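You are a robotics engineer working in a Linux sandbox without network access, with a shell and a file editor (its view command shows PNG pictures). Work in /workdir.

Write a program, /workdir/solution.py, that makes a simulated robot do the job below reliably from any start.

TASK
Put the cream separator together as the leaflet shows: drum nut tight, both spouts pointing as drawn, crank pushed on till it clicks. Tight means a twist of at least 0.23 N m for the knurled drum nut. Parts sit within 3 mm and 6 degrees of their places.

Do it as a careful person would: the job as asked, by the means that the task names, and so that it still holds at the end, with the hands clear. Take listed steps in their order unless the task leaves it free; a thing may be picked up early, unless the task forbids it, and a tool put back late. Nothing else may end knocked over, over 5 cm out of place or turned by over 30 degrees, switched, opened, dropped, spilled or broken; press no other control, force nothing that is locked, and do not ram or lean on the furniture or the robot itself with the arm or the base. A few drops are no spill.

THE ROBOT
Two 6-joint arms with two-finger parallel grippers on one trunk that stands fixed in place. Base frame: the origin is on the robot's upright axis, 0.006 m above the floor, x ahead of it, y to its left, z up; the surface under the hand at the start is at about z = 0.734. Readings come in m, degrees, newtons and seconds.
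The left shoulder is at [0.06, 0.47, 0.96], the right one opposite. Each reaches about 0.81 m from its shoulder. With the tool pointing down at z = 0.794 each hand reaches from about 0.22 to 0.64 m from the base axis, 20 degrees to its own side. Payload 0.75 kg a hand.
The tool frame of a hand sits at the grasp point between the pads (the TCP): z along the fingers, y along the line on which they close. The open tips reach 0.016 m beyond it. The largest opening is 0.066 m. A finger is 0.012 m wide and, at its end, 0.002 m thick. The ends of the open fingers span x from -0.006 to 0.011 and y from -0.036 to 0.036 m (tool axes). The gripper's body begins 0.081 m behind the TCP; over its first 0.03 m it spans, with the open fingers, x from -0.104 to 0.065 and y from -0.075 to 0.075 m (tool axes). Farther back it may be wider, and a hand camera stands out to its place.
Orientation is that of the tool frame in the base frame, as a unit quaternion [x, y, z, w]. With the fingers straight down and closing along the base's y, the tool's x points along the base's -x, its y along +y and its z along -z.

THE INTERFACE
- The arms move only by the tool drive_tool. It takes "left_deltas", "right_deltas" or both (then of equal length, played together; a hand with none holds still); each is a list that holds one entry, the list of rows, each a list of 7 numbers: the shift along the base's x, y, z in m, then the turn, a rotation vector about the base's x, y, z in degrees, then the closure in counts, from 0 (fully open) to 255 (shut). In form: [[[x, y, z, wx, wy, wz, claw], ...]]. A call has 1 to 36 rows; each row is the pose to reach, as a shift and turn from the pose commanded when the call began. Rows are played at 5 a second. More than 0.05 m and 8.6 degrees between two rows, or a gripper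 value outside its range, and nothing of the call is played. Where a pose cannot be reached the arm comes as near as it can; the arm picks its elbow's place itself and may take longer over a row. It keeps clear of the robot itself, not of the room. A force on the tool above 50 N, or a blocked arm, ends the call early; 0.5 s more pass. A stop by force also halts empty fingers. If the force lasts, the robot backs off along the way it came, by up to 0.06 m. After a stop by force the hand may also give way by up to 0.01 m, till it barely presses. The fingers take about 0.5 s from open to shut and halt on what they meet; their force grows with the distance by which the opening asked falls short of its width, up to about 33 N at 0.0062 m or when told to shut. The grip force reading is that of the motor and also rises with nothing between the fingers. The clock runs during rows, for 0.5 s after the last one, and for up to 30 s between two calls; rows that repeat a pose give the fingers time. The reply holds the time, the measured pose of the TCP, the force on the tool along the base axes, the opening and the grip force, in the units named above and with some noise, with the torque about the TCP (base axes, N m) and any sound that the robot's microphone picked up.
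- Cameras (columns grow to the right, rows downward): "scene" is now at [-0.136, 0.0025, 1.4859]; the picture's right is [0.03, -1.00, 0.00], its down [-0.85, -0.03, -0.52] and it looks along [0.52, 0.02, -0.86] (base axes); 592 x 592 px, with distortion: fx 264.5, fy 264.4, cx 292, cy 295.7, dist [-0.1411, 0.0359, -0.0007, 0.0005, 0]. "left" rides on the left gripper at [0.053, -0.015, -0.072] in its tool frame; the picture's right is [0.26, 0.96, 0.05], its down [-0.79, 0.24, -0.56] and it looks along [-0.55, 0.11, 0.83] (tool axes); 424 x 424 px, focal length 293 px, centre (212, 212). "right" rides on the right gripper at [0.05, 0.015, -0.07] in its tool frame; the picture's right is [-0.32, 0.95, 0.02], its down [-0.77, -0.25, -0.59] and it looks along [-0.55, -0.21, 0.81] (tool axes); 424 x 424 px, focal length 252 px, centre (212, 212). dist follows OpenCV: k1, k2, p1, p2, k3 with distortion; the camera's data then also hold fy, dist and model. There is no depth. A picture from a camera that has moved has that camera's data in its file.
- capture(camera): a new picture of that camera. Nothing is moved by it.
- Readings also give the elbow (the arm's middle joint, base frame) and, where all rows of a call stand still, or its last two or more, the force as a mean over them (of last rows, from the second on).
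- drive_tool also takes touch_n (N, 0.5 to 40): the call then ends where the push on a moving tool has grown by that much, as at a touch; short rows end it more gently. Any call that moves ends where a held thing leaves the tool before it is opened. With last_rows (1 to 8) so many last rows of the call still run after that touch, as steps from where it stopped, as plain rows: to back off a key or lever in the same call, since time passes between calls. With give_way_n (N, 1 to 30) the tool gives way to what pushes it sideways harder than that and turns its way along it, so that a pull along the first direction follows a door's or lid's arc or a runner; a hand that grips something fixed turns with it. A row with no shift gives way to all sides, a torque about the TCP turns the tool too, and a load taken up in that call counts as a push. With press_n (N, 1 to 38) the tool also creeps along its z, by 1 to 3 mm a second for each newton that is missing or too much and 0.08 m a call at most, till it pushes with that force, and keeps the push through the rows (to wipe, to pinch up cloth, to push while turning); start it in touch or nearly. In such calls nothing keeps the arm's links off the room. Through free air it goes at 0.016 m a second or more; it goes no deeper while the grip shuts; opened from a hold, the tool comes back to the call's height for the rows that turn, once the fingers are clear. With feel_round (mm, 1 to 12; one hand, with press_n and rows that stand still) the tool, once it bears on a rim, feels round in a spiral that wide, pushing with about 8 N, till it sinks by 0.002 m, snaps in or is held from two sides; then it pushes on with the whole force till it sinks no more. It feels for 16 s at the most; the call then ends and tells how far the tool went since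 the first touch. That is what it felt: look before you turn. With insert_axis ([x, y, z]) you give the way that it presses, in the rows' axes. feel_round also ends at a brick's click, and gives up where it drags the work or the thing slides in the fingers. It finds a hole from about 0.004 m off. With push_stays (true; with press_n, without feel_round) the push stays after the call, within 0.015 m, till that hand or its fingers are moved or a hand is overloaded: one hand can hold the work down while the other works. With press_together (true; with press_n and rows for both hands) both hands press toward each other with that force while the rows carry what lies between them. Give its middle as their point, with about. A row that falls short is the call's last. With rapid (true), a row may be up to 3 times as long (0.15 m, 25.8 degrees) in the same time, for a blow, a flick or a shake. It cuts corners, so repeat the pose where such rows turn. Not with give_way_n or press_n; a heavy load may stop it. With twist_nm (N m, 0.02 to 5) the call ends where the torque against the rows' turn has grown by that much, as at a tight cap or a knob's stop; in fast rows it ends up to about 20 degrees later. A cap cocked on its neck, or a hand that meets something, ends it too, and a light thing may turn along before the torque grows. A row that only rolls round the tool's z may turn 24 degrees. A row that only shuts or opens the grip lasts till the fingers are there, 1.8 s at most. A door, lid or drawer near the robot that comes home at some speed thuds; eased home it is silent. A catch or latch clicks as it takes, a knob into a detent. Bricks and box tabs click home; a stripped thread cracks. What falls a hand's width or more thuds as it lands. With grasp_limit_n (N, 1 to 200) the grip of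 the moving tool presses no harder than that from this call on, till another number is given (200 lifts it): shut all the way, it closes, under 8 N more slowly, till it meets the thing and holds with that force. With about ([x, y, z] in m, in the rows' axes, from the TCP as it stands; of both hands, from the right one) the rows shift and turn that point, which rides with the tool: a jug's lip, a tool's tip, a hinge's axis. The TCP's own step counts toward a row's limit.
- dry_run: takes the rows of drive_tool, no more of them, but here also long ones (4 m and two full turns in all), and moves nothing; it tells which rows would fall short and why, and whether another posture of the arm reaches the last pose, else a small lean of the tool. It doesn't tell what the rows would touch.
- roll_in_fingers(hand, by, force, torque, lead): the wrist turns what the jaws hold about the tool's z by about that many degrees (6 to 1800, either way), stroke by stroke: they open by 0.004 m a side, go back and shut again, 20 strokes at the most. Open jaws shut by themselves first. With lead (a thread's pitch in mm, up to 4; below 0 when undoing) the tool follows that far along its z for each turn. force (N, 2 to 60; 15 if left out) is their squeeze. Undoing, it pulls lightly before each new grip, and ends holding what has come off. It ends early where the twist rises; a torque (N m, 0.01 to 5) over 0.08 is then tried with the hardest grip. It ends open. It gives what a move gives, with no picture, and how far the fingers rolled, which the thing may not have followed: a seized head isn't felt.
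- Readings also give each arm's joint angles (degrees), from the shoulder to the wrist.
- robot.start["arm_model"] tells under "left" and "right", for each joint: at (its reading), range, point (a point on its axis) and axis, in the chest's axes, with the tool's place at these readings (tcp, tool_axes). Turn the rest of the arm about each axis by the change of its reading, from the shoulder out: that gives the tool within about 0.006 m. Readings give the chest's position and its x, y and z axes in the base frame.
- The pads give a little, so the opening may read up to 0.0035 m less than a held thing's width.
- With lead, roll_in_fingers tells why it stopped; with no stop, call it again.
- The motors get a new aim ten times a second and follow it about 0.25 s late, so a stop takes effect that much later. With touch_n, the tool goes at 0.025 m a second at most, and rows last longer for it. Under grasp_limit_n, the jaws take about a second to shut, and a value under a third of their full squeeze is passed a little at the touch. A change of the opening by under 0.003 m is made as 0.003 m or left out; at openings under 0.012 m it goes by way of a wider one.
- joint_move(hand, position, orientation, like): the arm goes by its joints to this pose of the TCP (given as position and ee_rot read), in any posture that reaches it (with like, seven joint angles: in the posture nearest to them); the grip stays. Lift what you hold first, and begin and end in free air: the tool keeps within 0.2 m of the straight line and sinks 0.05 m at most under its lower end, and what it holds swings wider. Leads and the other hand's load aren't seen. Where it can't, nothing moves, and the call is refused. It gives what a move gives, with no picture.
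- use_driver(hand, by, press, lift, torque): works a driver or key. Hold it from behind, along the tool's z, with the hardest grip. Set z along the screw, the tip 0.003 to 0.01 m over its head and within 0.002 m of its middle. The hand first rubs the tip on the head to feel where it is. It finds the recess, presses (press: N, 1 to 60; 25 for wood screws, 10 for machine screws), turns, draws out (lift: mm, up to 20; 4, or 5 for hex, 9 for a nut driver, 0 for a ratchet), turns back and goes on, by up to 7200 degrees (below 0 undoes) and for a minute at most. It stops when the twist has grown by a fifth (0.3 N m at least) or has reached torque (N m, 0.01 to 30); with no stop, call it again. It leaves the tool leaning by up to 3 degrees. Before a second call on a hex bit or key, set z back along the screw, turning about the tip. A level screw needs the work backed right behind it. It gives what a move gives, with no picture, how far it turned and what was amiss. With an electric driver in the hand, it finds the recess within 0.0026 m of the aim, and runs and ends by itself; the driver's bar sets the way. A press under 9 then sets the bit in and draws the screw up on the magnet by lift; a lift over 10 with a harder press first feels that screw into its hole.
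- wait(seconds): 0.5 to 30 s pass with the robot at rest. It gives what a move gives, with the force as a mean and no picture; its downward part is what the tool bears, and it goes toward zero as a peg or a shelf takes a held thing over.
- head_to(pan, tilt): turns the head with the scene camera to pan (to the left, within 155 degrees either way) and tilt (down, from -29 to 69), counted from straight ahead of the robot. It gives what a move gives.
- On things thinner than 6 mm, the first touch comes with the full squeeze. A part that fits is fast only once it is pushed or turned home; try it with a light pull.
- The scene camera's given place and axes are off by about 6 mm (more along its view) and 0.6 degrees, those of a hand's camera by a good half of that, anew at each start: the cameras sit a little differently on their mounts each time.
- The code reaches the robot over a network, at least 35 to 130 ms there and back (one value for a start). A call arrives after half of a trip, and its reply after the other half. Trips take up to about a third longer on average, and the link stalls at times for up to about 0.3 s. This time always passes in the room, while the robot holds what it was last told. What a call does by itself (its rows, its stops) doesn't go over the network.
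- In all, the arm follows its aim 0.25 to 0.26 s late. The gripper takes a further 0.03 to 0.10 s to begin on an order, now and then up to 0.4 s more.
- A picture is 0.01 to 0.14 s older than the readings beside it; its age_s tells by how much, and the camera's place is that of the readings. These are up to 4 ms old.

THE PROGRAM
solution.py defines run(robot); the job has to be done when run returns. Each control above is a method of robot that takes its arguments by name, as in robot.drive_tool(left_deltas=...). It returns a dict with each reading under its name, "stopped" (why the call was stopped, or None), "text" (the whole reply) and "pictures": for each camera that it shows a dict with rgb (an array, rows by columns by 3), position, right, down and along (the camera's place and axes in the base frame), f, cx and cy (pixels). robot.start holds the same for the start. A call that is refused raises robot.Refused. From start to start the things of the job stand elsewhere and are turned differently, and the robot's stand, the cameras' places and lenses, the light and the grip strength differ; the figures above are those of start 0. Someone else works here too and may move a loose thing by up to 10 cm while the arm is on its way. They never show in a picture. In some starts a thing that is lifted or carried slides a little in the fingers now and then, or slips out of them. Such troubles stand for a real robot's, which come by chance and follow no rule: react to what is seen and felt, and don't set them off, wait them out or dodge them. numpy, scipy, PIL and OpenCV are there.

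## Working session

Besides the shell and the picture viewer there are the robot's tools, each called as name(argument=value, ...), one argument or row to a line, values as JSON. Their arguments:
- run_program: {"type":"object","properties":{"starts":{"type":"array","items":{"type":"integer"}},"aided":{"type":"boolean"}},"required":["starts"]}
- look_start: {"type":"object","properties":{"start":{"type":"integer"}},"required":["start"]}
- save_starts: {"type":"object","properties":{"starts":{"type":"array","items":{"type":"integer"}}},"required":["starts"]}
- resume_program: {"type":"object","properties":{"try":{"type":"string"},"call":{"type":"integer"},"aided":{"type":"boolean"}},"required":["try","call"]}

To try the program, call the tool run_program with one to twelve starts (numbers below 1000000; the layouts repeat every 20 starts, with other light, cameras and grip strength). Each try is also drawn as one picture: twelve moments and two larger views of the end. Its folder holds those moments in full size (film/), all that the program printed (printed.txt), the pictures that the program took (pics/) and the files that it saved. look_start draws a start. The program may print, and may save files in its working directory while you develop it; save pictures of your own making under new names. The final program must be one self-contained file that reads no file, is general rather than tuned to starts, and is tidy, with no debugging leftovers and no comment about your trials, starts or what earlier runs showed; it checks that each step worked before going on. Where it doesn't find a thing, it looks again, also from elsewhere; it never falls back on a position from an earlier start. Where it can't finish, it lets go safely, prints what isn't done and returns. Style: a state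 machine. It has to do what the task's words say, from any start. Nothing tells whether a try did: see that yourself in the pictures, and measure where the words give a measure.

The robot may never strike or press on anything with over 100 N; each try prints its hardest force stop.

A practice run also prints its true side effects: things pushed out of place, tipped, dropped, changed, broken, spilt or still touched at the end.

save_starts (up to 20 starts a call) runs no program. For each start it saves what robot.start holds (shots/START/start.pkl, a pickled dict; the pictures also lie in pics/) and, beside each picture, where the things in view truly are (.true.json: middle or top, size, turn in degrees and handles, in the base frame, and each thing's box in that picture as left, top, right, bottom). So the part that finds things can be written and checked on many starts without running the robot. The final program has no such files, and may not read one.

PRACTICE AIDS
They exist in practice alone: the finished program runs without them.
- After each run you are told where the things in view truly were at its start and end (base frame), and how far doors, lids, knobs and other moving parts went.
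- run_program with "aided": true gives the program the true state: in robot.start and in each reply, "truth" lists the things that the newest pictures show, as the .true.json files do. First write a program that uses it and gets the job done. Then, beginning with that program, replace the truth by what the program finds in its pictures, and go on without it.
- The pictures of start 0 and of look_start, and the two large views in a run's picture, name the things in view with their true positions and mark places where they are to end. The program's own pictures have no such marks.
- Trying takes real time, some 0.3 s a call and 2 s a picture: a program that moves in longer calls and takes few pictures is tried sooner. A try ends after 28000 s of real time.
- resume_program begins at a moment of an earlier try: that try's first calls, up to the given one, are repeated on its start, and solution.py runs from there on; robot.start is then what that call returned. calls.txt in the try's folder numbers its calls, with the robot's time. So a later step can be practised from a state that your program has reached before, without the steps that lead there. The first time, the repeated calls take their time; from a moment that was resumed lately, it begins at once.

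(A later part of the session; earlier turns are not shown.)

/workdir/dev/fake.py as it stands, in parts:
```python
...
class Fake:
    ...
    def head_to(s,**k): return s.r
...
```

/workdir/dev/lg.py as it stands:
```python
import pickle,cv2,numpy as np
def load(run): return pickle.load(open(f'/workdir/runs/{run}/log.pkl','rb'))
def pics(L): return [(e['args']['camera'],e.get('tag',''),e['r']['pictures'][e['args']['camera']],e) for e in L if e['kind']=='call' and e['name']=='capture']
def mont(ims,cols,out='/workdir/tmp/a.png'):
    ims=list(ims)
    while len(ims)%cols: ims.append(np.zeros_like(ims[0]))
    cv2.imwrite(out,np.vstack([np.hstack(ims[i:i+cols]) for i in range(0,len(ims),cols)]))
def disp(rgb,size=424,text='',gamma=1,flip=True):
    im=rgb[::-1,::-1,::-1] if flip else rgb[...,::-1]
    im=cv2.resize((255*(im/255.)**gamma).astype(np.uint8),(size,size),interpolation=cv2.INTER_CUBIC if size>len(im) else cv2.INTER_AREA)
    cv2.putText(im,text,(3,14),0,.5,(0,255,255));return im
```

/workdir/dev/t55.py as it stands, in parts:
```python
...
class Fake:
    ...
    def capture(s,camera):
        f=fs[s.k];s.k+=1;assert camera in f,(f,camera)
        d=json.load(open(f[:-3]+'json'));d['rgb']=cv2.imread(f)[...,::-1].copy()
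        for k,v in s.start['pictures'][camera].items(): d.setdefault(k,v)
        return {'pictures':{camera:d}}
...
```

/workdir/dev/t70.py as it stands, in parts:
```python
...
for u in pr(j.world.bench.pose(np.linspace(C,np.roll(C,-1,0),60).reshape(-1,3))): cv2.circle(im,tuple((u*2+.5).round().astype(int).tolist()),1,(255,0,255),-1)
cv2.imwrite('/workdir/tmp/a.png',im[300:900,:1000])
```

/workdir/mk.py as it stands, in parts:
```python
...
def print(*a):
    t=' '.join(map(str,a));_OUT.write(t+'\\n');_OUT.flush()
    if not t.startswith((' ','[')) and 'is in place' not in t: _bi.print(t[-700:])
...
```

run_program(
  starts=[324,326,327,330,331,332,333,334,335,336],
)

```text
start 324: the program ran to its end; ended at 1777 s after 1018 calls; force stops 0; side effects: none; picture: runs/059_start324/film.png
truly, at the start (base frame, m): rubber sealing ring middle [0.466, -0.284, 0.759], turned 96.0 degrees; disc carrier middle [0.458, -0.178, 0.777], turned 68.0 degrees; cone disc middle [0.433, 0.353, 0.777], turned -27.0 degrees; cone disc middle [0.408, 0.272, 0.777], turned -138.0 degrees; cone disc middle [0.384, 0.192, 0.777], turned -75.0 degrees; cone disc middle [0.359, 0.111, 0.777], turned -20.0 degrees; cone disc middle [0.514, 0.328, 0.777], turned 15.0 degrees; cone disc middle [0.489, 0.248, 0.777], turned -84.0 degrees; cone disc middle [0.465, 0.167, 0.777], turned -85.0 degrees; cone disc middle [0.44, 0.086, 0.777], turned 168.0 degrees; brass top disc middle [0.609, 0.37, 0.759], turned 142.0 degrees; drum cover middle [0.358, -0.192, 0.782], turned 68.0 degrees; white milk spout middle [0.616, 0.058, 0.779], turned 57.0 degrees; yellow cream spout middle [0.708, -0.171, 0.772], turned 28.0 degrees; float chamber middle [0.739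, 0.288, 0.765], turned 100.0 degrees; red float middle [0.386, -0.012, 0.757], turned 34.0 degrees
truly, at the end (base frame, m): white milk spout middle [0.528, -0.044, 0.892], turned 167.0 degrees; yellow cream spout middle [0.479, -0.075, 0.947], turned -104.0 degrees; float chamber middle [0.519, -0.085, 0.988], turned 78.0 degrees; milk tank middle [0.518, -0.085, 1.047], turned -88.0 degrees; white tap plug middle [0.519, -0.084, 1.064], turned -164.0 degrees; crank handle middle [0.476, -0.188, 0.803], turned 167.0 degrees
The ring is in place, within 0.4 mm and 0.7 degrees.
The carrier is in place, within 0.9 mm and 0.2 degrees.
The disc is in place, within 0.7 mm and 0.1 degrees.
The disc is in place, within 0.7 mm and 0.3 degrees.
The disc is in place, within 0.6 mm and 0.1 degrees.
The disc is in place, within 0.8 mm and 0.3 degrees.
The disc is in place, within 0.8 mm and 0.4 degrees.
The disc is in place, within 0.2 mm and 0.2 degrees.
The disc is in place, within 0.5 mm and 0.3 degrees.
The disc is in place, within 0.5 mm and 0.3 degrees.
The top disc is in place, within 1.0 mm and 0.5 degrees.
The cover is in place, within 2.1 mm and 1.1 degrees.
The nut is in place, within 0.4 mm and 0.6 degrees.
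The milk spout is in place, within 0.5 mm and 1.2 degrees.
lift: stopped in row 6 (right hand): the held thing left the tool; the commanded pose is now the measured one
The cream spout is in place, within 0.7 mm and 0.4 degrees.
The chamber is in place, within 2.0 mm and 0.3 degrees.
The float is in place, within 1.6 mm and 0.2 degrees.
The tank is in place, within 1.7 mm and 0.4 degrees.
The plug is in place, within 1.6 mm and 0.4 degrees.
The crank is in place, within 0.7 mm and 0.5 degrees.
The separator is put together.

start 326: the program ran to its end; ended at 1891 s after 1019 calls; force stops 0; side effects: none; picture: runs/059_start326/film.png
truly, at the start (base frame, m): rubber sealing ring middle [0.391, -0.095, 0.761], turned -82.0 degrees; disc carrier middle [0.333, 0.331, 0.779], turned -20.0 degrees; cone disc middle [0.242, 0.669, 0.779], turned 132.0 degrees; cone disc middle [0.241, 0.584, 0.779], turned -117.0 degrees; cone disc middle [0.24, 0.498, 0.779], turned -80.0 degrees; cone disc middle [0.239, 0.412, 0.779], turned 119.0 degrees; cone disc middle [0.328, 0.668, 0.779], turned 124.0 degrees; cone disc middle [0.327, 0.583, 0.779], turned -40.0 degrees; cone disc middle [0.326, 0.497, 0.779], turned 18.0 degrees; cone disc middle [0.325, 0.411, 0.779], turned -50.0 degrees; brass top disc middle [0.299, 0.826, 0.76], turned 175.0 degrees; drum cover middle [0.266, 0.236, 0.784], turned -174.0 degrees; white milk spout middle [0.622, 0.327, 0.78], turned -164.0 degrees; yellow cream spout middle [0.629, 0.056, 0.773], turned 68.0 degrees; float chamber middle [0.53, 0.515, 0.767], turned -82.0 degrees; red float middle [0.338, 0.176, 0.758], turned -11.0 degrees
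truly, at the end (base frame, m): white milk spout middle [0.466, 0.307, 0.896], turned -173.0 degrees; yellow cream spout middle [0.429, 0.261, 0.951], turned -82.0 degrees; float chamber middle [0.47, 0.267, 0.993], turned -105.0 degrees; milk tank middle [0.47, 0.267, 1.053], turned -174.0 degrees; white tap plug middle [0.471, 0.267, 1.069], turned -59.0 degrees; crank handle middle [0.467, 0.152, 0.805], turned -173.0 degrees; drying board middle [0.284, 0.54, 0.769], turned -91.0 degrees
The ring is in place, within 0.8 mm and 1.1 degrees.
The carrier is in place, within 0.8 mm and 0.6 degrees.
The disc is in place, within 0.8 mm and 0.6 degrees.
The disc is in place, within 1.8 mm and 0.6 degrees.
The disc is in place, within 1.5 mm and 0.3 degrees.
The disc is in place, within 1.1 mm and 0.2 degrees.
The disc is in place, within 1.2 mm and 0.7 degrees.
The disc is in place, within 1.1 mm and 1.0 degrees.
The disc is in place, within 1.1 mm and 0.7 degrees.
The disc is in place, within 0.9 mm and 0.3 degrees.
The top disc is in place, within 0.5 mm and 0.7 degrees.
The cover is in place, within 0.9 mm and 1.1 degrees.
lift: stopped in row 8 (left hand): the held thing left the tool; the commanded pose is now the measured one
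The nut is in place, within 0.9 mm and 1.5 degrees.
The milk spout is in place, within 0.6 mm and 0.5 degrees.
The cream spout is in place, within 0.5 mm and 0.8 degrees.
The chamber is in place, within 0.7 mm and 0.3 degrees.
The float is in place, within 1.7 mm and 0.6 degrees.
The tank is in place, within 1.9 mm and 0.7 degrees.
The plug is in place, within 1.4 mm and 0.9 degrees.
The crank is in place, within 0.4 mm and 0.7 degrees.
The separator is put together.

start 327: the program ran to its end; ended at 1576 s after 881 calls; force stops 0; side effects: none; picture: runs/059_start327/film.png
truly, at the start (base frame, m): rubber sealing ring middle [0.427, -0.02, 0.749], turned 77.0 degrees; disc carrier middle [0.348, -0.065, 0.766], turned -156.0 degrees; cone disc middle [0.248, 0.447, 0.766], turned -160.0 degrees; cone disc middle [0.258, 0.364, 0.766], turned 60.0 degrees; cone disc middle [0.267, 0.281, 0.766], turned -170.0 degrees; cone disc middle [0.276, 0.198, 0.766], turned 107.0 degrees; cone disc middle [0.331, 0.456, 0.766], turned 45.0 degrees; cone disc middle [0.341, 0.373, 0.766], turned -44.0 degrees; cone disc middle [0.35, 0.29, 0.766], turned -136.0 degrees; cone disc middle [0.359, 0.207, 0.766], turned -63.0 degrees; brass top disc middle [0.45, 0.686, 0.749], turned -83.0 degrees; drum cover middle [0.362, 0.112, 0.772], turned -77.0 degrees; white milk spout middle [0.514, 0.32, 0.768], turned 111.0 degrees; yellow cream spout middle [0.649, -0.037, 0.761], turned 18.0 degrees; float chamber middle [0.562, 0.489, 0.754], turned -178.0 degrees; milk tank middle [0.651, -0.322, 0.778], turned -22.0 degrees
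truly, at the end (base frame, m): white milk spout middle [0.462, 0.179, 0.881], turned -171.0 degrees; yellow cream spout middle [0.428, 0.133, 0.935], turned -83.0 degrees; float chamber middle [0.47, 0.138, 0.976], turned 139.0 degrees; milk tank middle [0.471, 0.137, 1.034], turned 82.0 degrees; white tap plug middle [0.47, 0.137, 1.05], turned -171.0 degrees; crank handle middle [0.46, 0.026, 0.796], turned -172.0 degrees; drying board middle [0.304, 0.327, 0.757], turned -84.0 degrees
The ring is in place, within 0.4 mm and 0.6 degrees.
The carrier is in place, within 0.6 mm and 0.5 degrees.
The disc is in place, within 0.9 mm and 0.5 degrees.
The disc is in place, within 0.6 mm and 0.1 degrees.
The disc is in place, within 0.9 mm and 0.2 degrees.
The disc is in place, within 0.7 mm and 0.4 degrees.
The disc is in place, within 1.5 mm and 0.4 degrees.
The disc is in place, within 0.7 mm and 0.2 degrees.
The disc is in place, within 1.1 mm and 0.4 degrees.
The disc is in place, within 0.6 mm and 0.4 degrees.
The top disc is in place, within 0.6 mm and 0.7 degrees.
The cover is in place, within 1.0 mm and 1.0 degrees.
The nut is in place, within 1.2 mm and 1.9 degrees.
The milk spout is in place, within 0.3 mm and 2.1 degrees.
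The cream spout is in place, within 1.3 mm and 0.5 degrees.
The chamber is in place, within 1.4 mm and 0.5 degrees.
The float is in place, within 2.2 mm and 1.1 degrees.
The tank is in place, within 0.8 mm and 0.5 degrees.
The plug is in place, within 0.9 mm and 0.2 degrees.
The crank is in place, within 0.8 mm and 0.2 degrees.
The separator is put together.

start 330: the program ran to its end; ended at 1759 s after 880 calls; force stops 0; side effects: none; picture: runs/059_start330/film.png
truly, at the start (base frame, m): rubber sealing ring middle [0.46, -0.051, 0.745], turned 102.0 degrees; disc carrier middle [0.31, 0.144, 0.765], turned -151.0 degrees; cone disc middle [0.226, 0.518, 0.765], turned -14.0 degrees; cone disc middle [0.23, 0.428, 0.765], turned -170.0 degrees; cone disc middle [0.235, 0.338, 0.765], turned 103.0 degrees; cone disc middle [0.239, 0.247, 0.765], turned -127.0 degrees; cone disc middle [0.316, 0.523, 0.765], turned -179.0 degrees; cone disc middle [0.321, 0.432, 0.765], turned 30.0 degrees; cone disc middle [0.325, 0.342, 0.765], turned -21.0 degrees; cone disc middle [0.329, 0.252, 0.765], turned -113.0 degrees; brass top disc middle [0.26, 0.618, 0.746], turned -59.0 degrees; drum cover middle [0.462, -0.396, 0.77], turned -27.0 degrees; white milk spout middle [0.507, 0.328, 0.766], turned 89.0 degrees; yellow cream spout middle [0.581, 0.096, 0.759], turned -146.0 degrees; float chamber middle [0.478, 0.553, 0.752], turned -72.0 degrees; red float middle [0.256, 0.081, 0.743], turned 115.0 degrees
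truly, at the end (base frame, m): white milk spout middle [0.437, 0.16, 0.889], turned -171.0 degrees; yellow cream spout middle [0.4, 0.111, 0.947], turned -81.0 degrees; float chamber middle [0.443, 0.118, 0.991], turned -176.0 degrees; milk tank middle [0.442, 0.118, 1.054], turned 89.0 degrees; white tap plug middle [0.443, 0.117, 1.071], turned 154.0 degrees; crank handle middle [0.438, -0.005, 0.797], turned -170.0 degrees; drying board middle [0.278, 0.385, 0.755], turned -87.0 degrees
The ring is in place, within 1.4 mm and 0.2 degrees.
The carrier is in place, within 0.1 mm and 0.1 degrees.
The disc is in place, within 0.4 mm and 0.5 degrees.
The disc is in place, within 1.0 mm and 0.3 degrees.
The disc is in place, within 0.7 mm and 0.4 degrees.
The disc is in place, within 0.9 mm and 0.2 degrees.
The disc is in place, within 0.3 mm and 0.6 degrees.
The disc is in place, within 0.4 mm and 0.4 degrees.
The disc is in place, within 0.5 mm and 0.4 degrees.
The disc is in place, within 0.6 mm and 0.4 degrees.
The top disc is in place, within 0.5 mm and 0.5 degrees.
The cover is in place, within 1.2 mm and 2.5 degrees.
The nut is in place, within 0.6 mm and 0.6 degrees.
The milk spout is in place, within 0.6 mm and 1.1 degrees.
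The cream spout is in place, within 1.1 mm and 0.3 degrees.
The chamber is in place, within 0.6 mm and 0.4 degrees.
The float is in place, within 2.1 mm and 0.6 degrees.
The tank is in place, within 1.4 mm and 0.4 degrees.
The plug is in place, within 1.0 mm and 2.5 degrees.
The crank is in place, within 0.9 mm and 1.5 degrees.
The separator is put together.

start 331: the program ran to its end; ended at 1721 s after 961 calls; force stops 0; side effects: none; picture: runs/059_start331/film.png
truly, at the start (base frame, m): rubber sealing ring middle [0.458, -0.129, 0.76], turned 72.0 degrees; disc carrier middle [0.316, -0.08, 0.779], turned -137.0 degrees; cone disc middle [0.289, 0.544, 0.779], turned 151.0 degrees; cone disc middle [0.293, 0.457, 0.779], turned 18.0 degrees; cone disc middle [0.296, 0.37, 0.779], turned -35.0 degrees; cone disc middle [0.299, 0.283, 0.779], turned -19.0 degrees; cone disc middle [0.377, 0.547, 0.779], turned -163.0 degrees; cone disc middle [0.38, 0.46, 0.779], turned 70.0 degrees; cone disc middle [0.383, 0.373, 0.779], turned 12.0 degrees; cone disc middle [0.386, 0.286, 0.779], turned 20.0 degrees; brass top disc middle [0.488, 0.667, 0.76], turned 132.0 degrees; drum cover middle [0.376, 0.142, 0.784], turned 94.0 degrees; white milk spout middle [0.571, 0.281, 0.78], turned 95.0 degrees; yellow cream spout middle [0.608, -0.038, 0.774], turned 75.0 degrees; float chamber middle [0.577, 0.466, 0.767], turned -27.0 degrees; red float middle [0.343, -0.001, 0.758], turned 120.0 degrees
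truly, at the end (base frame, m): white milk spout middle [0.504, 0.175, 0.898], turned -178.0 degrees; yellow cream spout middle [0.464, 0.13, 0.955], turned -86.0 degrees; float chamber middle [0.507, 0.132, 0.997], turned -35.0 degrees; milk tank middle [0.507, 0.133, 1.058], turned -98.0 degrees; white tap plug middle [0.507, 0.133, 1.074], turned -118.0 degrees; crank handle middle [0.494, 0.018, 0.805], turned -177.0 degrees; drying board middle [0.338, 0.415, 0.769], turned -88.0 degrees
The ring is in place, within 0.2 mm and 0.2 degrees.
The carrier is in place, within 0.7 mm and 0.2 degrees.
The disc is in place, within 0.6 mm and 0.8 degrees.
The disc is in place, within 0.3 mm and 0.9 degrees.
The disc is in place, within 0.8 mm and 0.8 degrees.
The disc is in place, within 1.2 mm and 0.3 degrees.
The disc is in place, within 1.3 mm and 0.5 degrees.
The disc is in place, within 0.7 mm and 0.3 degrees.
The disc is in place, within 0.6 mm and 0.3 degrees.
The disc is in place, within 0.3 mm and 0.3 degrees.
The top disc is in place, within 0.7 mm and 0.8 degrees.
The cover is in place, within 0.9 mm and 0.4 degrees.
The nut is in place, within 0.8 mm and 0.9 degrees.
The milk spout is in place, within 0.5 mm and 0.8 degrees.
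grasp: the fingers are held back
The cream spout is in place, within 0.2 mm and 0.4 degrees.
The chamber is in place, within 0.5 mm and 0.2 degrees.
The float is in place, within 1.1 mm and 1.7 degrees.
The tank is in place, within 1.3 mm and 0.8 degrees.
The plug is in place, within 1.4 mm and 0.1 degrees.
The crank is in place, within 1.0 mm and 1.7 degrees.
The separator is put together.

start 332: the program ran to its end; ended at 1682 s after 985 calls; force stops 1, the hardest at 50 N; side effects: none; picture: runs/059_start332/film.png
truly, at the start (base frame, m): rubber sealing ring middle [0.432, -0.217, 0.749], turned 114.0 degrees; disc carrier middle [0.328, -0.212, 0.769], turned -13.0 degrees; cone disc middle [0.303, 0.423, 0.769], turned -59.0 degrees; cone disc middle [0.308, 0.335, 0.769], turned 127.0 degrees; cone disc middle [0.312, 0.248, 0.769], turned -55.0 degrees; cone disc middle [0.317, 0.16, 0.769], turned -76.0 degrees; cone disc middle [0.391, 0.427, 0.769], turned -150.0 degrees; cone disc middle [0.395, 0.34, 0.769], turned 53.0 degrees; cone disc middle [0.4, 0.252, 0.769], turned 11.0 degrees; cone disc middle [0.404, 0.165, 0.769], turned -100.0 degrees; brass top disc middle [0.369, 0.059, 0.75], turned 121.0 degrees; drum cover middle [0.604, 0.108, 0.774], turned -152.0 degrees; white milk spout middle [0.648, -0.106, 0.77], turned -158.0 degrees; yellow cream spout middle [0.59, 0.223, 0.763], turned 60.0 degrees; float chamber middle [0.585, 0.39, 0.757], turned -111.0 degrees; red float middle [0.564, 0.537, 0.748], turned -72.0 degrees
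truly, at the end (base frame, m): white milk spout middle [0.503, 0.055, 0.889], turned 180.0 degrees; yellow cream spout middle [0.459, 0.012, 0.946], turned -89.0 degrees; float chamber middle [0.503, 0.011, 0.988], turned -91.0 degrees; milk tank middle [0.502, 0.012, 1.049], turned 114.0 degrees; white tap plug middle [0.503, 0.012, 1.066], turned -112.0 degrees; crank handle middle [0.478, -0.102, 0.802], turned -179.0 degrees
The ring is in place, within 0.6 mm and 0.7 degrees.
The carrier is in place, within 0.7 mm and 0.3 degrees.
The disc is in place, within 0.5 mm and 0.2 degrees.
The disc is in place, within 0.1 mm and 0.1 degrees.
The disc is in place, within 0.8 mm and 0.2 degrees.
The disc is in place, within 0.9 mm and 0.3 degrees.
The disc is in place, within 0.9 mm and 0.2 degrees.
The disc is in place, within 0.4 mm and 0.2 degrees.
The disc is in place, within 0.5 mm and 0.2 degrees.
The disc is in place, within 0.7 mm and 0.3 degrees.
The top disc is in place, within 0.8 mm and 0.2 degrees.
The cover is in place, within 1.1 mm and 2.5 degrees.
tighten: stopped in row 10 (left hand): the force on the tool passed its limit at 50 N (the readings are from after the stop); the commanded pose is now the measured one
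The nut is in place, within 0.3 mm and 0.6 degrees.
The milk spout is in place, within 1.0 mm and 0.6 degrees.
The cream spout is in place, within 0.4 mm and 0.3 degrees.
The chamber is in place, within 1.7 mm and 0.1 degrees.
The float is in place, within 1.0 mm and 0.6 degrees.
The tank is in place, within 1.7 mm and 0.2 degrees.
The plug is in place, within 0.9 mm and 0.4 degrees.
The crank is in place, within 0.8 mm and 1.0 degrees.
The separator is put together.

start 333: the program ran to its end; ended at 1933 s after 1000 calls; force stops 1, the hardest at 50 N; side effects: none; picture: runs/059_start333/film.png
truly, at the start (base frame, m): rubber sealing ring middle [0.36, -0.204, 0.76], turned -48.0 degrees; disc carrier middle [0.361, 0.188, 0.78], turned 70.0 degrees; cone disc middle [0.337, 0.612, 0.78], turned 26.0 degrees; cone disc middle [0.322, 0.52, 0.78], turned -125.0 degrees; cone disc middle [0.306, 0.429, 0.78], turned 145.0 degrees; cone disc middle [0.29, 0.337, 0.78], turned 109.0 degrees; cone disc middle [0.429, 0.596, 0.78], turned 154.0 degrees; cone disc middle [0.413, 0.504, 0.78], turned -36.0 degrees; cone disc middle [0.397, 0.413, 0.78], turned 17.0 degrees; cone disc middle [0.382, 0.321, 0.78], turned 60.0 degrees; brass top disc middle [0.655, 0.078, 0.761], turned 96.0 degrees; drum cover middle [0.295, -0.123, 0.786], turned -76.0 degrees; white milk spout middle [0.554, -0.069, 0.782], turned 8.0 degrees; yellow cream spout middle [0.613, 0.319, 0.775], turned -9.0 degrees; float chamber middle [0.564, 0.497, 0.767], turned -102.0 degrees; red float middle [0.621, 0.664, 0.758], turned 169.0 degrees
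truly, at the end (base frame, m): white milk spout middle [0.49, 0.185, 0.907], turned -178.0 degrees; yellow cream spout middle [0.446, 0.139, 0.968], turned -90.0 degrees; float chamber middle [0.491, 0.14, 1.013], turned -166.0 degrees; milk tank middle [0.491, 0.14, 1.077], turned -114.0 degrees; white tap plug middle [0.492, 0.14, 1.095], turned 24.0 degrees; crank handle middle [0.466, 0.018, 0.813], turned -179.0 degrees; drying board middle [0.359, 0.467, 0.77], turned -100.0 degrees
The ring is in place, within 0.9 mm and 0.7 degrees.
The carrier is in place, within 0.3 mm and 0.2 degrees.
The disc is in place, within 0.5 mm and 0.3 degrees.
The disc is in place, within 0.9 mm and 0.5 degrees.
The disc is in place, within 0.6 mm and 0.4 degrees.
The disc is in place, within 0.6 mm and 0.3 degrees.
The disc is in place, within 0.8 mm and 0.2 degrees.
The disc is in place, within 1.3 mm and 0.1 degrees.
The disc is in place, within 0.8 mm and 0.2 degrees.
The disc is in place, within 1.1 mm and 0.2 degrees.
The top disc is in place, within 1.3 mm and 0.5 degrees.
The cover is in place, within 1.1 mm and 1.2 degrees.
The nut is in place, within 0.4 mm and 0.8 degrees.
The milk spout is in place, within 0.6 mm and 2.9 degrees.
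The cream spout is in place, within 1.1 mm and 0.5 degrees.
The chamber is in place, within 1.1 mm and 0.1 degrees.
The float is in place, within 1.7 mm and 1.1 degrees.
carry: stopped in row 11 (left hand): the force on the tool passed its limit at 50 N (the readings are from after the stop); the commanded pose is now the measured one
The tank is in place, within 2.1 mm and 0.2 degrees.
grasp: the fingers are held back
The plug is in place, within 0.9 mm and 0.6 degrees.
The crank is in place, within 1.0 mm and 0.8 degrees.
The separator is put together.

start 334: the program ran to its end; ended at 1850 s after 981 calls; force stops 0; side effects: none; picture: runs/059_start334/film.png
truly, at the start (base frame, m): rubber sealing ring middle [0.324, -0.24, 0.75], turned 71.0 degrees; disc carrier middle [0.33, 0.164, 0.769], turned -115.0 degrees; cone disc middle [0.298, 0.664, 0.768], turned -64.0 degrees; cone disc middle [0.298, 0.578, 0.768], turned -60.0 degrees; cone disc middle [0.299, 0.493, 0.768], turned 24.0 degrees; cone disc middle [0.299, 0.407, 0.768], turned 27.0 degrees; cone disc middle [0.384, 0.664, 0.768], turned 149.0 degrees; cone disc middle [0.384, 0.579, 0.768], turned -62.0 degrees; cone disc middle [0.384, 0.493, 0.768], turned 90.0 degrees; cone disc middle [0.385, 0.408, 0.768], turned -84.0 degrees; brass top disc middle [0.652, 0.226, 0.751], turned -177.0 degrees; drum cover middle [0.372, 0.078, 0.774], turned -94.0 degrees; white milk spout middle [0.607, -0.083, 0.77], turned 53.0 degrees; yellow cream spout middle [0.694, 0.129, 0.763], turned 116.0 degrees; float chamber middle [0.576, 0.456, 0.757], turned -101.0 degrees; red float middle [0.496, 0.57, 0.748], turned -35.0 degrees
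truly, at the end (base frame, m): white milk spout middle [0.504, 0.222, 0.886], turned 180.0 degrees; yellow cream spout middle [0.462, 0.18, 0.941], turned -90.0 degrees; float chamber middle [0.504, 0.18, 0.983], turned -130.0 degrees; milk tank middle [0.504, 0.181, 1.042], turned 91.0 degrees; white tap plug middle [0.505, 0.181, 1.058], turned -43.0 degrees; crank handle middle [0.487, 0.068, 0.795], turned -179.0 degrees; drying board middle [0.341, 0.536, 0.759], turned -90.0 degrees
The ring is in place, within 0.2 mm and 0.6 degrees.
The carrier is in place, within 0.7 mm and 0.2 degrees.
The disc is in place, within 0.9 mm and 0.5 degrees.
The disc is in place, within 1.4 mm and 0.3 degrees.
The disc is in place, within 0.5 mm and 0.2 degrees.
The disc is in place, within 0.6 mm and 0.1 degrees.
The disc is in place, within 0.8 mm and 0.3 degrees.
The disc is in place, within 0.8 mm and 0.4 degrees.
The disc is in place, within 0.9 mm and 0.1 degrees.
The disc is in place, within 0.6 mm and 0.3 degrees.
The top disc is in place, within 0.9 mm and 0.4 degrees.
The cover is in place, within 0.6 mm and 0.3 degrees.
The nut is in place, within 1.1 mm and 1.8 degrees.
The milk spout is in place, within 0.5 mm and 0.6 degrees.
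The cream spout is in place, within 0.5 mm and 1.2 degrees.
The chamber is in place, within 1.1 mm and 0.3 degrees.
The float is in place, within 1.3 mm and 1.4 degrees.
The tank is in place, within 1.5 mm and 0.4 degrees.
The plug is in place, within 0.5 mm and 0.4 degrees.
The crank is in place, within 0.4 mm and 0.7 degrees.
The separator is put together.

start 335: the program ran to its end; ended at 1804 s after 995 calls; force stops 0; side effects: none; picture: runs/059_start335/film.png
truly, at the start (base frame, m): rubber sealing ring middle [0.387, -0.33, 0.761], turned 110.0 degrees; disc carrier middle [0.277, -0.195, 0.779], turned -161.0 degrees; cone disc middle [0.357, 0.466, 0.779], turned 176.0 degrees; cone disc middle [0.361, 0.383, 0.779], turned 51.0 degrees; cone disc middle [0.364, 0.3, 0.779], turned 163.0 degrees; cone disc middle [0.367, 0.217, 0.779], turned -176.0 degrees; cone disc middle [0.441, 0.47, 0.779], turned 91.0 degrees; cone disc middle [0.444, 0.386, 0.779], turned -137.0 degrees; cone disc middle [0.447, 0.303, 0.779], turned 160.0 degrees; cone disc middle [0.45, 0.22, 0.779], turned -104.0 degrees; brass top disc middle [0.403, 0.11, 0.761], turned 97.0 degrees; drum cover middle [0.6, 0.012, 0.784], turned -100.0 degrees; white milk spout middle [0.675, -0.165, 0.781], turned -140.0 degrees; yellow cream spout middle [0.587, 0.204, 0.774], turned -144.0 degrees; float chamber middle [0.606, 0.518, 0.767], turned 77.0 degrees; red float middle [0.548, 0.421, 0.759], turned -122.0 degrees
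truly, at the end (base frame, m): white milk spout middle [0.494, 0.098, 0.893], turned 178.0 degrees; yellow cream spout middle [0.452, 0.061, 0.947], turned -93.0 degrees; float chamber middle [0.493, 0.059, 0.988], turned -8.0 degrees; milk tank middle [0.493, 0.058, 1.046], turned -145.0 degrees; white tap plug middle [0.493, 0.058, 1.061], turned 40.0 degrees; crank handle middle [0.47, -0.05, 0.804], turned 177.0 degrees; ring rest middle [0.386, -0.329, 0.753], turned -84.0 degrees; drying board middle [0.404, 0.343, 0.77], turned -88.0 degrees
The ring is in place, within 0.6 mm and 0.5 degrees.
The carrier is in place, within 0.7 mm and 0.2 degrees.
The disc is in place, within 0.8 mm and 0.3 degrees.
The disc is in place, within 0.7 mm and 0.4 degrees.
The disc is in place, within 0.7 mm and 0.4 degrees.
The disc is in place, within 1.2 mm and 0.3 degrees.
The disc is in place, within 0.9 mm and 0.2 degrees.
The disc is in place, within 0.8 mm and 0.2 degrees.
The disc is in place, within 1.0 mm and 0.1 degrees.
The disc is in place, within 0.2 mm and 0.0 degrees.
The top disc is in place, within 0.7 mm and 0.3 degrees.
The cover is in place, within 1.1 mm and 2.1 degrees.
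lift: stopped in row 9 (left hand): the held thing left the tool; the commanded pose is now the measured one
The nut is in place, within 1.0 mm and 0.8 degrees.
The milk spout is in place, within 0.7 mm and 0.5 degrees.
The cream spout is in place, within 0.9 mm and 0.4 degrees.
The chamber is in place, within 1.5 mm and 0.4 degrees.
The float is in place, within 1.0 mm and 0.3 degrees.
grasp: the fingers are held back
The tank is in place, within 1.1 mm and 0.0 degrees.
The plug is in place, within 1.1 mm and 0.6 degrees.
The crank is in place, within 0.8 mm and 0.5 degrees.
The separator is put together.

start 336: the program ran to its end; ended at 1786 s after 1005 calls; force stops 0; side effects: none; picture: runs/059_start336/film.png
truly, at the start (base frame, m): rubber sealing ring middle [0.428, -0.128, 0.757], turned 49.0 degrees; disc carrier middle [0.315, -0.086, 0.777], turned 3.0 degrees; cone disc middle [0.299, 0.506, 0.776], turned 57.0 degrees; cone disc middle [0.301, 0.418, 0.776], turned 85.0 degrees; cone disc middle [0.304, 0.33, 0.776], turned 15.0 degrees; cone disc middle [0.306, 0.241, 0.776], turned 23.0 degrees; cone disc middle [0.387, 0.508, 0.776], turned -81.0 degrees; cone disc middle [0.39, 0.42, 0.776], turned -54.0 degrees; cone disc middle [0.392, 0.332, 0.776], turned 143.0 degrees; cone disc middle [0.394, 0.244, 0.776], turned 60.0 degrees; brass top disc middle [0.389, 0.09, 0.758], turned -163.0 degrees; drum cover middle [0.659, 0.042, 0.782], turned -78.0 degrees; white milk spout middle [0.634, -0.128, 0.778], turned -58.0 degrees; yellow cream spout middle [0.699, 0.171, 0.771], turned -131.0 degrees; float chamber middle [0.572, 0.558, 0.764], turned -27.0 degrees; red float middle [0.447, 0.6, 0.756], turned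 -12.0 degrees
truly, at the end (base frame, m): white milk spout middle [0.519, 0.133, 0.897], turned -180.0 degrees; yellow cream spout middle [0.477, 0.09, 0.954], turned -88.0 degrees; float chamber middle [0.52, 0.091, 0.997], turned -118.0 degrees; milk tank middle [0.52, 0.09, 1.059], turned 78.0 degrees; white tap plug middle [0.521, 0.09, 1.075], turned -73.0 degrees; crank handle middle [0.502, -0.025, 0.807], turned -177.0 degrees; drying board middle [0.348, 0.374, 0.767], turned -88.0 degrees
The ring is in place, within 0.7 mm and 0.5 degrees.
The carrier is in place, within 0.7 mm and 0.2 degrees.
The disc is in place, within 1.0 mm and 0.5 degrees.
The disc is in place, within 0.9 mm and 0.5 degrees.
The disc is in place, within 1.2 mm and 0.3 degrees.
The disc is in place, within 0.9 mm and 0.4 degrees.
The disc is in place, within 1.2 mm and 0.2 degrees.
The disc is in place, within 0.3 mm and 0.4 degrees.
The disc is in place, within 0.6 mm and 0.4 degrees.
The disc is in place, within 0.9 mm and 0.3 degrees.
The top disc is in place, within 0.8 mm and 0.4 degrees.
The cover is in place, within 0.7 mm and 0.8 degrees.
The nut is in place, within 2.2 mm and 0.9 degrees.
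The milk spout is in place, within 0.2 mm and 1.4 degrees.
The cream spout is in place, within 1.0 mm and 0.4 degrees.
The chamber is in place, within 1.0 mm and 0.5 degrees.
The float is in place, within 1.8 mm and 0.2 degrees.
The tank is in place, within 1.3 mm and 0.7 degrees.
The plug is in place, within 0.7 mm and 0.6 degrees.
lift: stopped in row 9 (right hand): the held thing left the tool; the commanded pose is now the measured one
The crank is in place, within 0.6 mm and 0.7 degrees.
The separator is put together.
```

```bash
cd /workdir && ls runs/059_start336/film; python - <<'E'
import cv2,glob,numpy as np
print(cv2.imread('/workdir/runs/059_start336/film.png').shape)
E
cmp solution.py old/final58.py && cmp solution.py runs/059_start336/solution.py && echo same
```

```text
00_0s.png
01_43s.png
02_102s.png
03_184s.png
04_295s.png
05_406s.png
06_627s.png
07_868s.png
08_1075s.png
09_1264s.png
10_1556s.png
11_1786s.png
(1000, 1280, 3)
same
```

View /workdir/runs/059_start333/film.png

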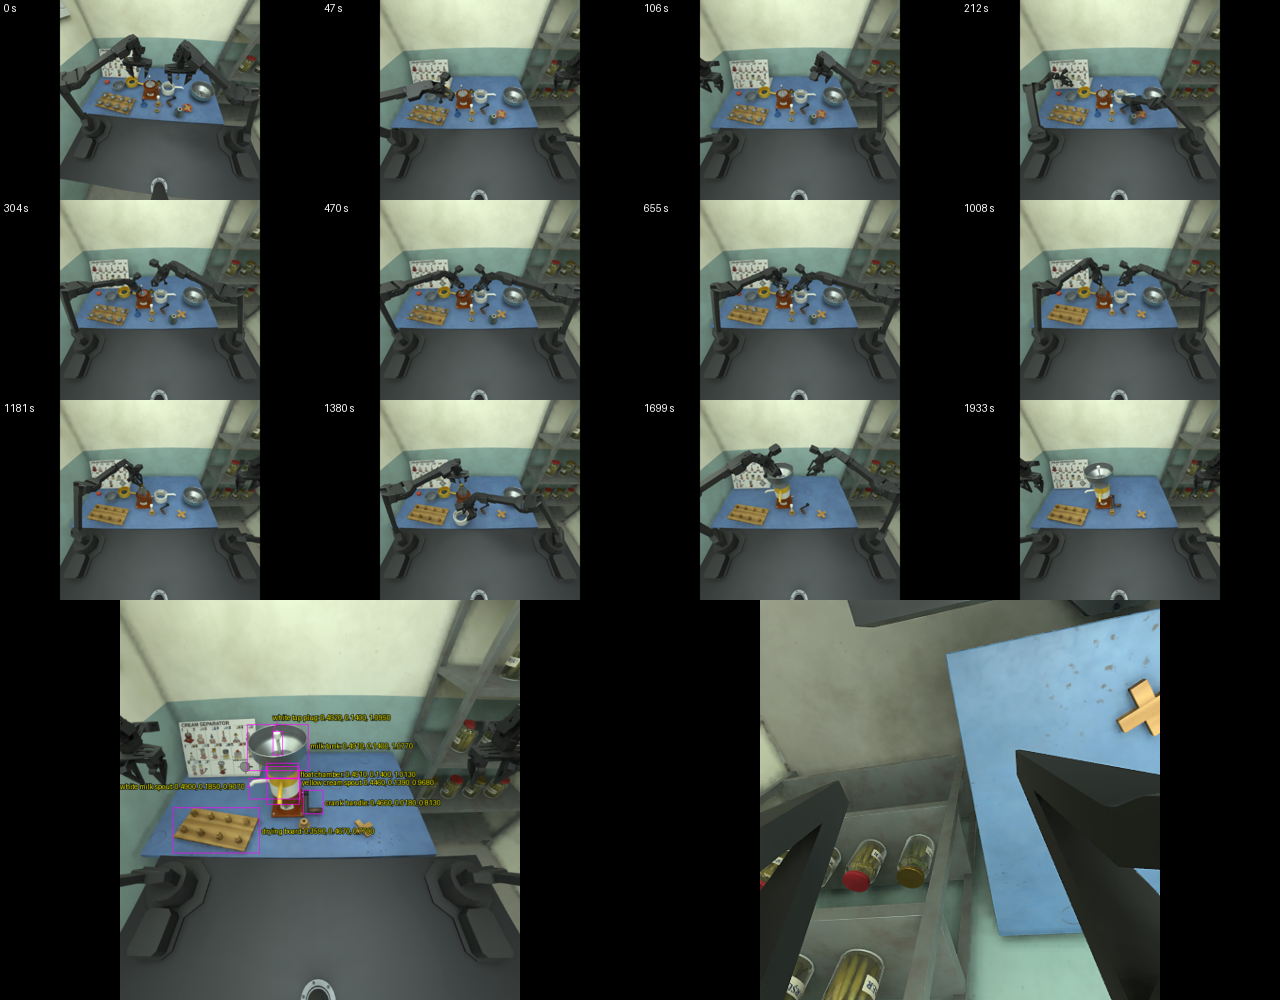

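```bash
cd /workdir && python - <<'E'
import cv2,glob,numpy as np
ims=[]
for d in sorted(glob.glob('/workdir/runs/059_start*')):
    im=cv2.imread(sorted(glob.glob(d+'/film/11_*'))[0]);h=im.shape[0]
    c=cv2.resize(im[int(.27*h):int(.69*h),:int(.9*h)],(600,280),interpolation=cv2.INTER_CUBIC)
    cv2.putText(c,d[-3:],(4,18),0,.6,(0,0,255),2);ims.append(c)
ims+=[ims[0]*0]*2
cv2.imwrite('/workdir/tmp/a.png',np.vstack([np.hstack(ims[i:i+3]) for i in range(0,12,3)]))
E
grep -nE "#|\"\"\"" solution.py | grep -iE "start [0-9]|trial|tried|earlier run|debug|todo|seen in|was found" ; grep -nE "print\(" solution.py
```

```text
1021:        """Where the body's foot and top lie in the picture: its outline is tried at all shifts up to width."""
1710:                print(f"{state.__name__}: {reason}")
1713:                print(f"Giving up: {reason}.")
2120:                print(f"The {part.kind} is in place, within {away / MM:.1f} mm and {turned:.1f} degrees.")
2280:        print("Not done: " + ", ".join(left) if left else "The separator is put together.")
```

View /workdir/tmp/a.png

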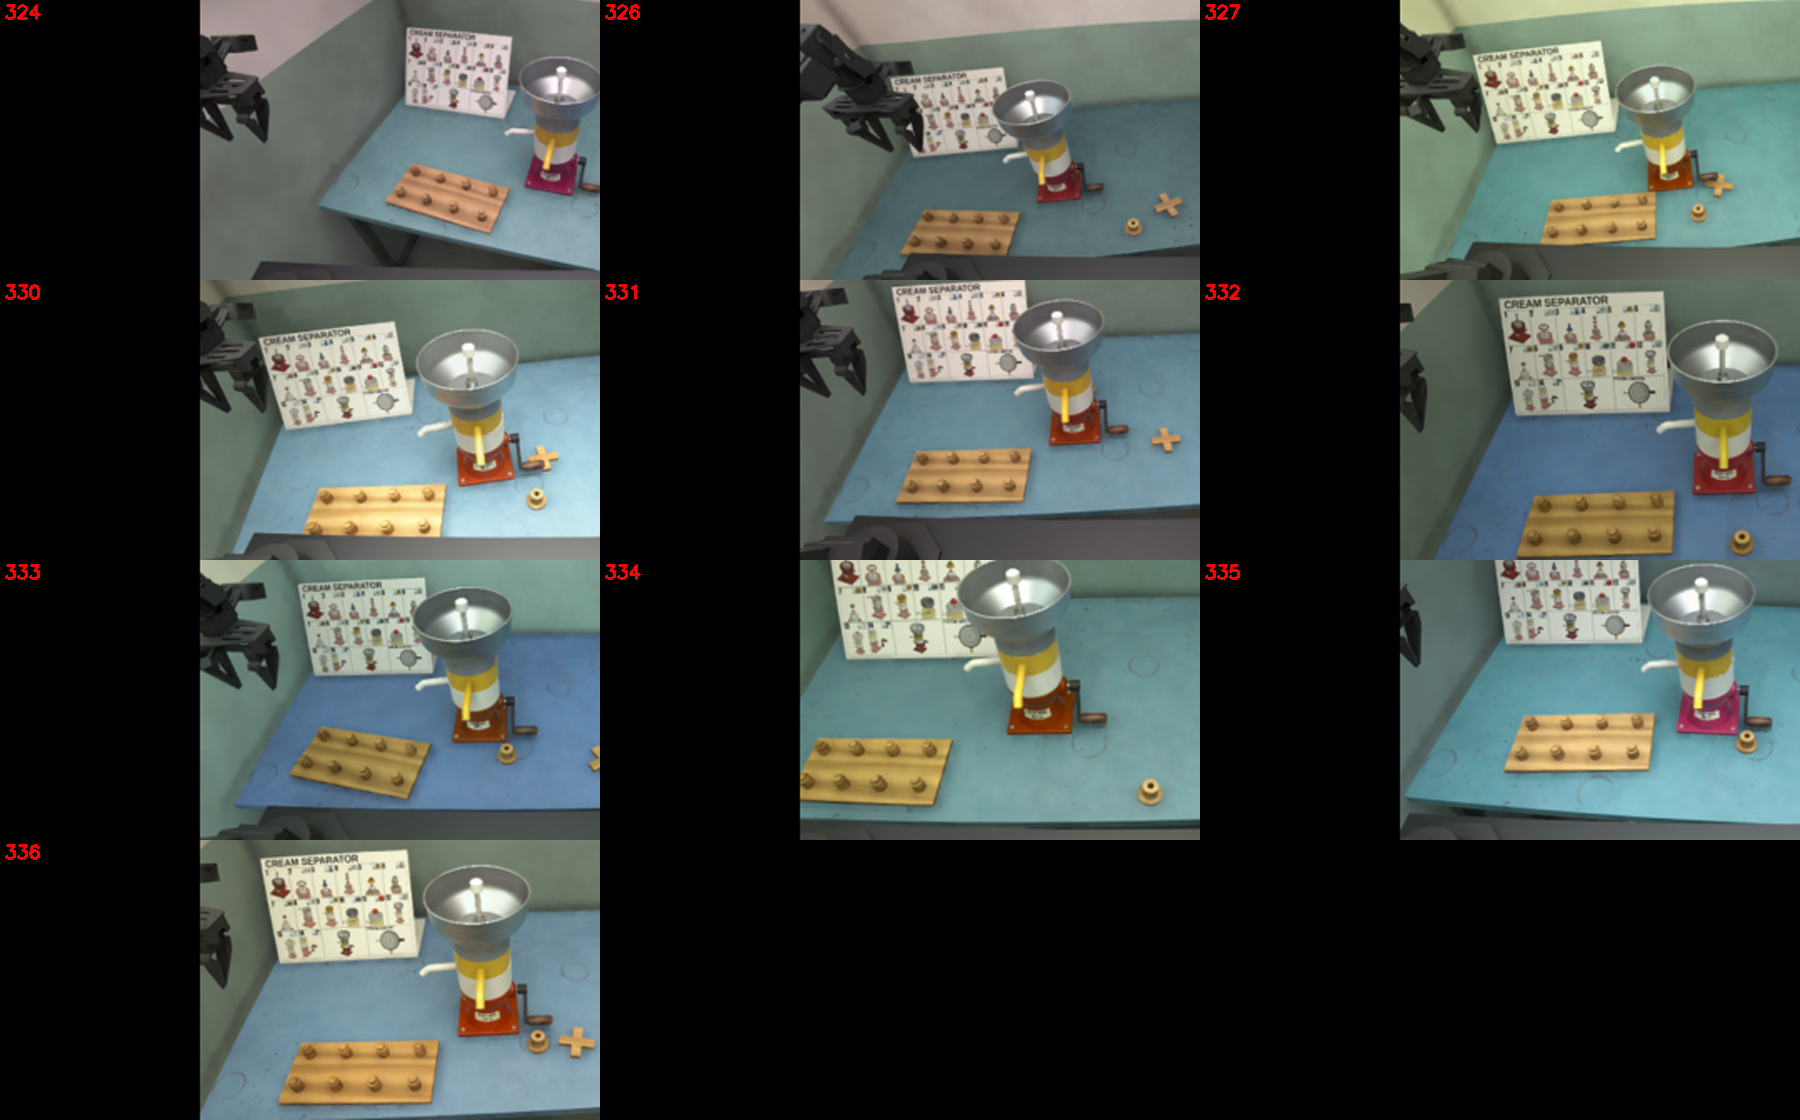

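```bash
cd /workdir && sed -n 815,905p runs/059_start333/calls.txt | awk '{printf "%s:%s:%s  ", $1,$2,substr($4,1,3)} END{print ""}'; grep -vE "^[0-9]+ [0-9.]+ s [a-z_]+$" runs/059_start333/calls.txt | head; cat mk.py
```

```text
815:1598.6:dri  816:1599.7:dri  817:1600.7:dri  818:1601.7:dri  819:1603.2:dri  820:1605.6:dri  821:1613.4:dri  822:1613.5:cap  823:1614.8:dri  824:1615.8:dri  825:1616.9:dri  826:1617.9:dri  827:1618.9:dri  828:1620.0:dri  829:1621.1:dri  830:1622.1:dri  831:1623.1:dri  832:1624.2:dri  833:1625.2:dri  834:1626.6:dri  835:1628.9:dri  836:1630.5:dri  837:1638.7:dri  838:1643.2:dri  839:1643.3:cap  840:1644.8:dri  841:1646.3:dri  842:1647.3:dri  843:1648.4:dri  844:1649.4:dri  845:1650.6:dri  846:1652.1:dri  847:1654.5:dri  848:1658.7:dri  849:1659.9:dri  850:1669.2:dri  851:1677.2:dri  852:1678.9:dri  853:1684.4:dri  854:1684.5:cap  855:1687.4:dri  856:1687.6:cap  857:1687.7:cap  858:1689.0:dri  859:1690.1:dri  860:1691.1:dri  861:1692.3:dri  862:1693.5:dri  863:1695.0:dri  864:1696.4:dri  865:1698.7:dri  866:1700.3:dri  867:1700.4:cap  868:1700.6:cap  869:1701.0:cap  870:1701.1:cap  871:1708.6:dri  872:1709.4:joi  873:1709.6:cap  874:1710.0:cap  875:1710.1:cap  876:1718.9:dri  877:1723.1:dri  878:1723.2:cap  879:1724.7:dri  880:1726.0:dri  881:1727.2:dri  882:1728.2:dri  883:1729.3:dri  884:1730.3:dri  885:1731.7:dri  886:1734.4:wai  887:1735.6:dri  888:1737.9:dri  889:1739.4:dri  890:1744.2:dri  891:1744.3:cap  892:1746.6:dri  893:1746.8:cap  894:1751.1:dri  895:1751.3:cap  896:1758.6:dri  897:1761.1:dri  898:1761.2:cap  899:1762.7:dri  900:1764.2:dri  901:1765.2:dri  902:1766.3:dri  903:1767.3:dri  904:1768.3:dri  905:1769.8:dri  
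#!/usr/bin/env python
"""mk.py [-r RUN CALL [STATE]] [-u 'expr of job,state'] [-x extra.py] : builds a development solution.py"""
import sys,glob,pickle,zlib,base64,argparse
ap=argparse.ArgumentParser();ap.add_argument('-r',nargs='+',action='append');ap.add_argument('-u');ap.add_argument('-x');ap.add_argument('-v',action='store_true');a=ap.parse_args()
s=''.join(open(f).read() for f in sorted(glob.glob('/workdir/src/*.py')))+open('/workdir/dev/harness.py').read()
if not a.v: s+='''
import builtins as _bi
_OUT=open('out.txt','w')
def print(*a):
    t=' '.join(map(str,a));_OUT.write(t+'\\n');_OUT.flush()
    if not t.startswith((' ','[')) and 'is in place' not in t: _bi.print(t[-700:])
'''
if a.x: s+=open(a.x).read()
if a.u: s+='\n_UNTIL = lambda job, state: %s\n'%a.u
if a.r: s+='\n_RESUME = []\n'
for r in a.r or []:
    L=pickle.load(open(glob.glob('/workdir/runs/%s/log.pkl'%r[0])[0],'rb'));e=[e for e in L if e['kind']=='state' and e['n']==int(r[1])][0]
    t=[c['r']['time_s'] for c in L if c['kind'] in('call','start') and c['n']<=e['n'] and 'time_s' in c['r']][-1]
    s+='_RESUME.append(%r)\n'%((e['n'],r[2] if len(r)>2 else e['state'],base64.b64encode(zlib.compress(e['snap'])),t),);print(e['state'],e['done'],t)
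open('/workdir/solution.py','w').write(s);compile(s,'solution.py','exec')
```

```bash
cd /workdir && python - <<'E'
import cv2,glob,numpy as np,os,json,sys
sys.path.insert(0,'/workdir/dev')
from lg import mont,disp
d='/workdir/runs/059_start333'
caps=[int(l.split()[0]) for l in open(d+'/calls.txt') if 'capture' in l]
fs=sorted(glob.glob(d+'/pics/*.png'),key=lambda f:int(os.path.basename(f).split('_')[0]));F=dict(zip(caps[::-1],fs[::-1]))
ims=[]
for n in (822,839,854,856,857,867,868,869,870,873,874,875):
    j=json.load(open(F[n][:-3]+'json'));print(n,os.path.basename(F[n]),j.get('position'))
    ims.append(disp(cv2.imread(F[n])[...,::-1].copy(),340,'%d %s'%(n,F[n].split('_')[-1][0]),.8,True))
mont(ims,4)
E
```

```text
822 877_right.png [0.5317, -0.1385, 0.9299]
839 894_left.png [0.4188, 0.0031, 0.8966]
854 909_right.png [0.3256, -0.1134, 1.1599]
856 911_right.png [0.4145, -0.1552, 1.1613]
857 912_left.png [0.3426, 0.1406, 1.1675]
867 923_left.png [0.3134, 0.1738, 1.1921]
868 924_right.png [0.4145, -0.1552, 1.1614]
869 925_left.png [0.3134, 0.1738, 1.1921]
870 926_right.png [0.4145, -0.1552, 1.1614]
873 929_left.png [0.328, 0.4289, 0.9993]
874 930_left.png [0.328, 0.429, 0.9993]
875 931_right.png [0.4145, -0.1552, 1.1614]
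```

View /workdir/tmp/a.png

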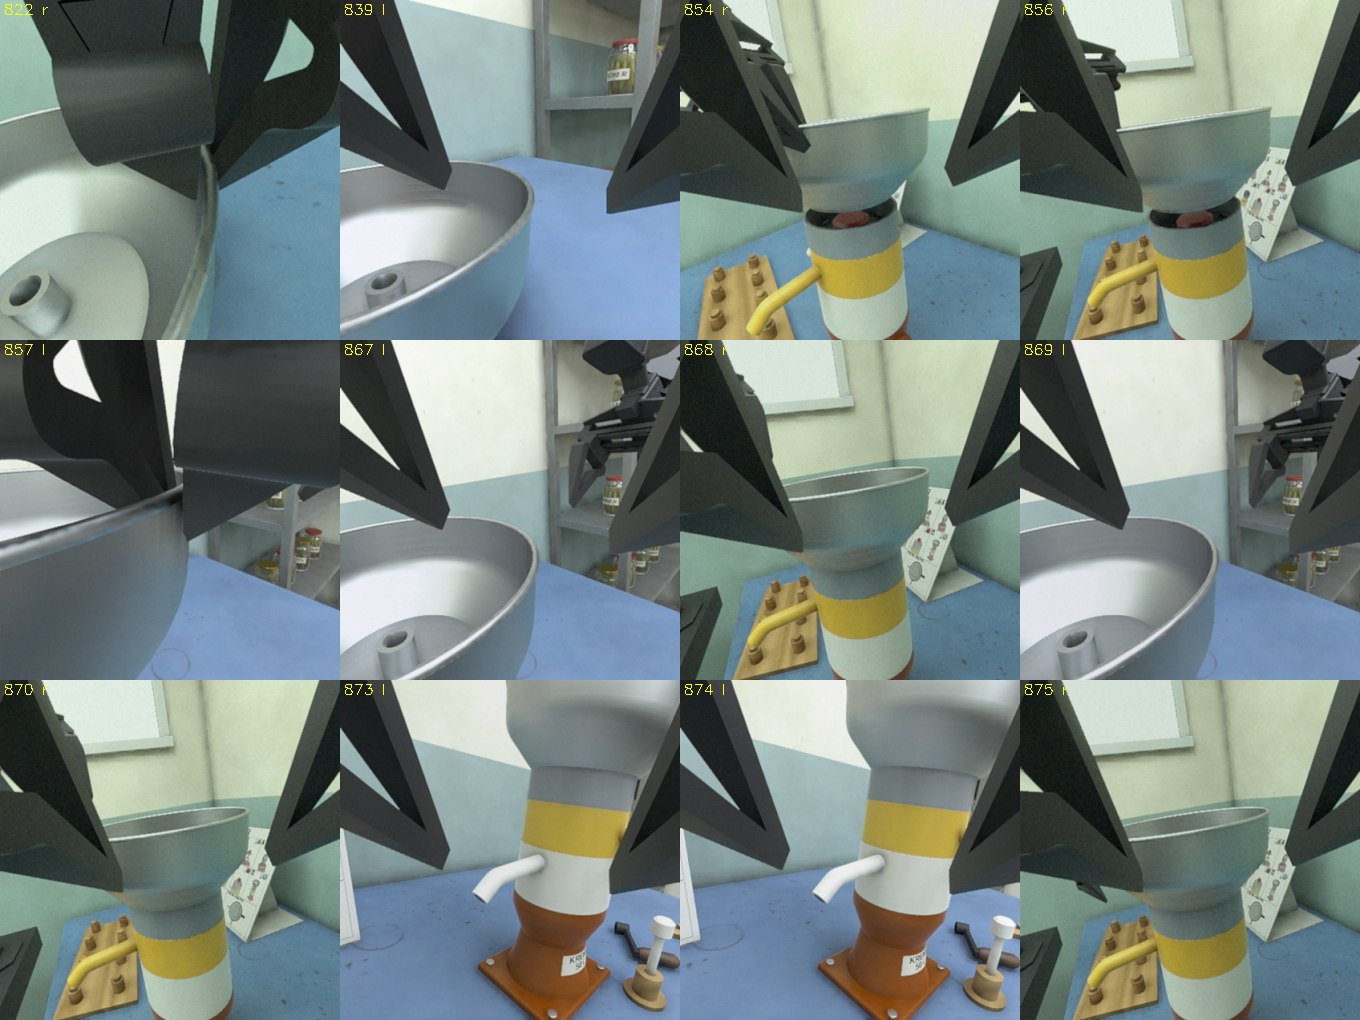

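```bash
cd /workdir && cat > solution.py <<'E'
def run(robot):
    print(robot.start["text"])
    robot.head_to(pan=10, tilt=52)
    for camera in ("scene", "left", "right"):
        robot.capture(camera=camera)
    print(robot.wait(seconds=1)["text"])
E
```

```text
(no output)
```

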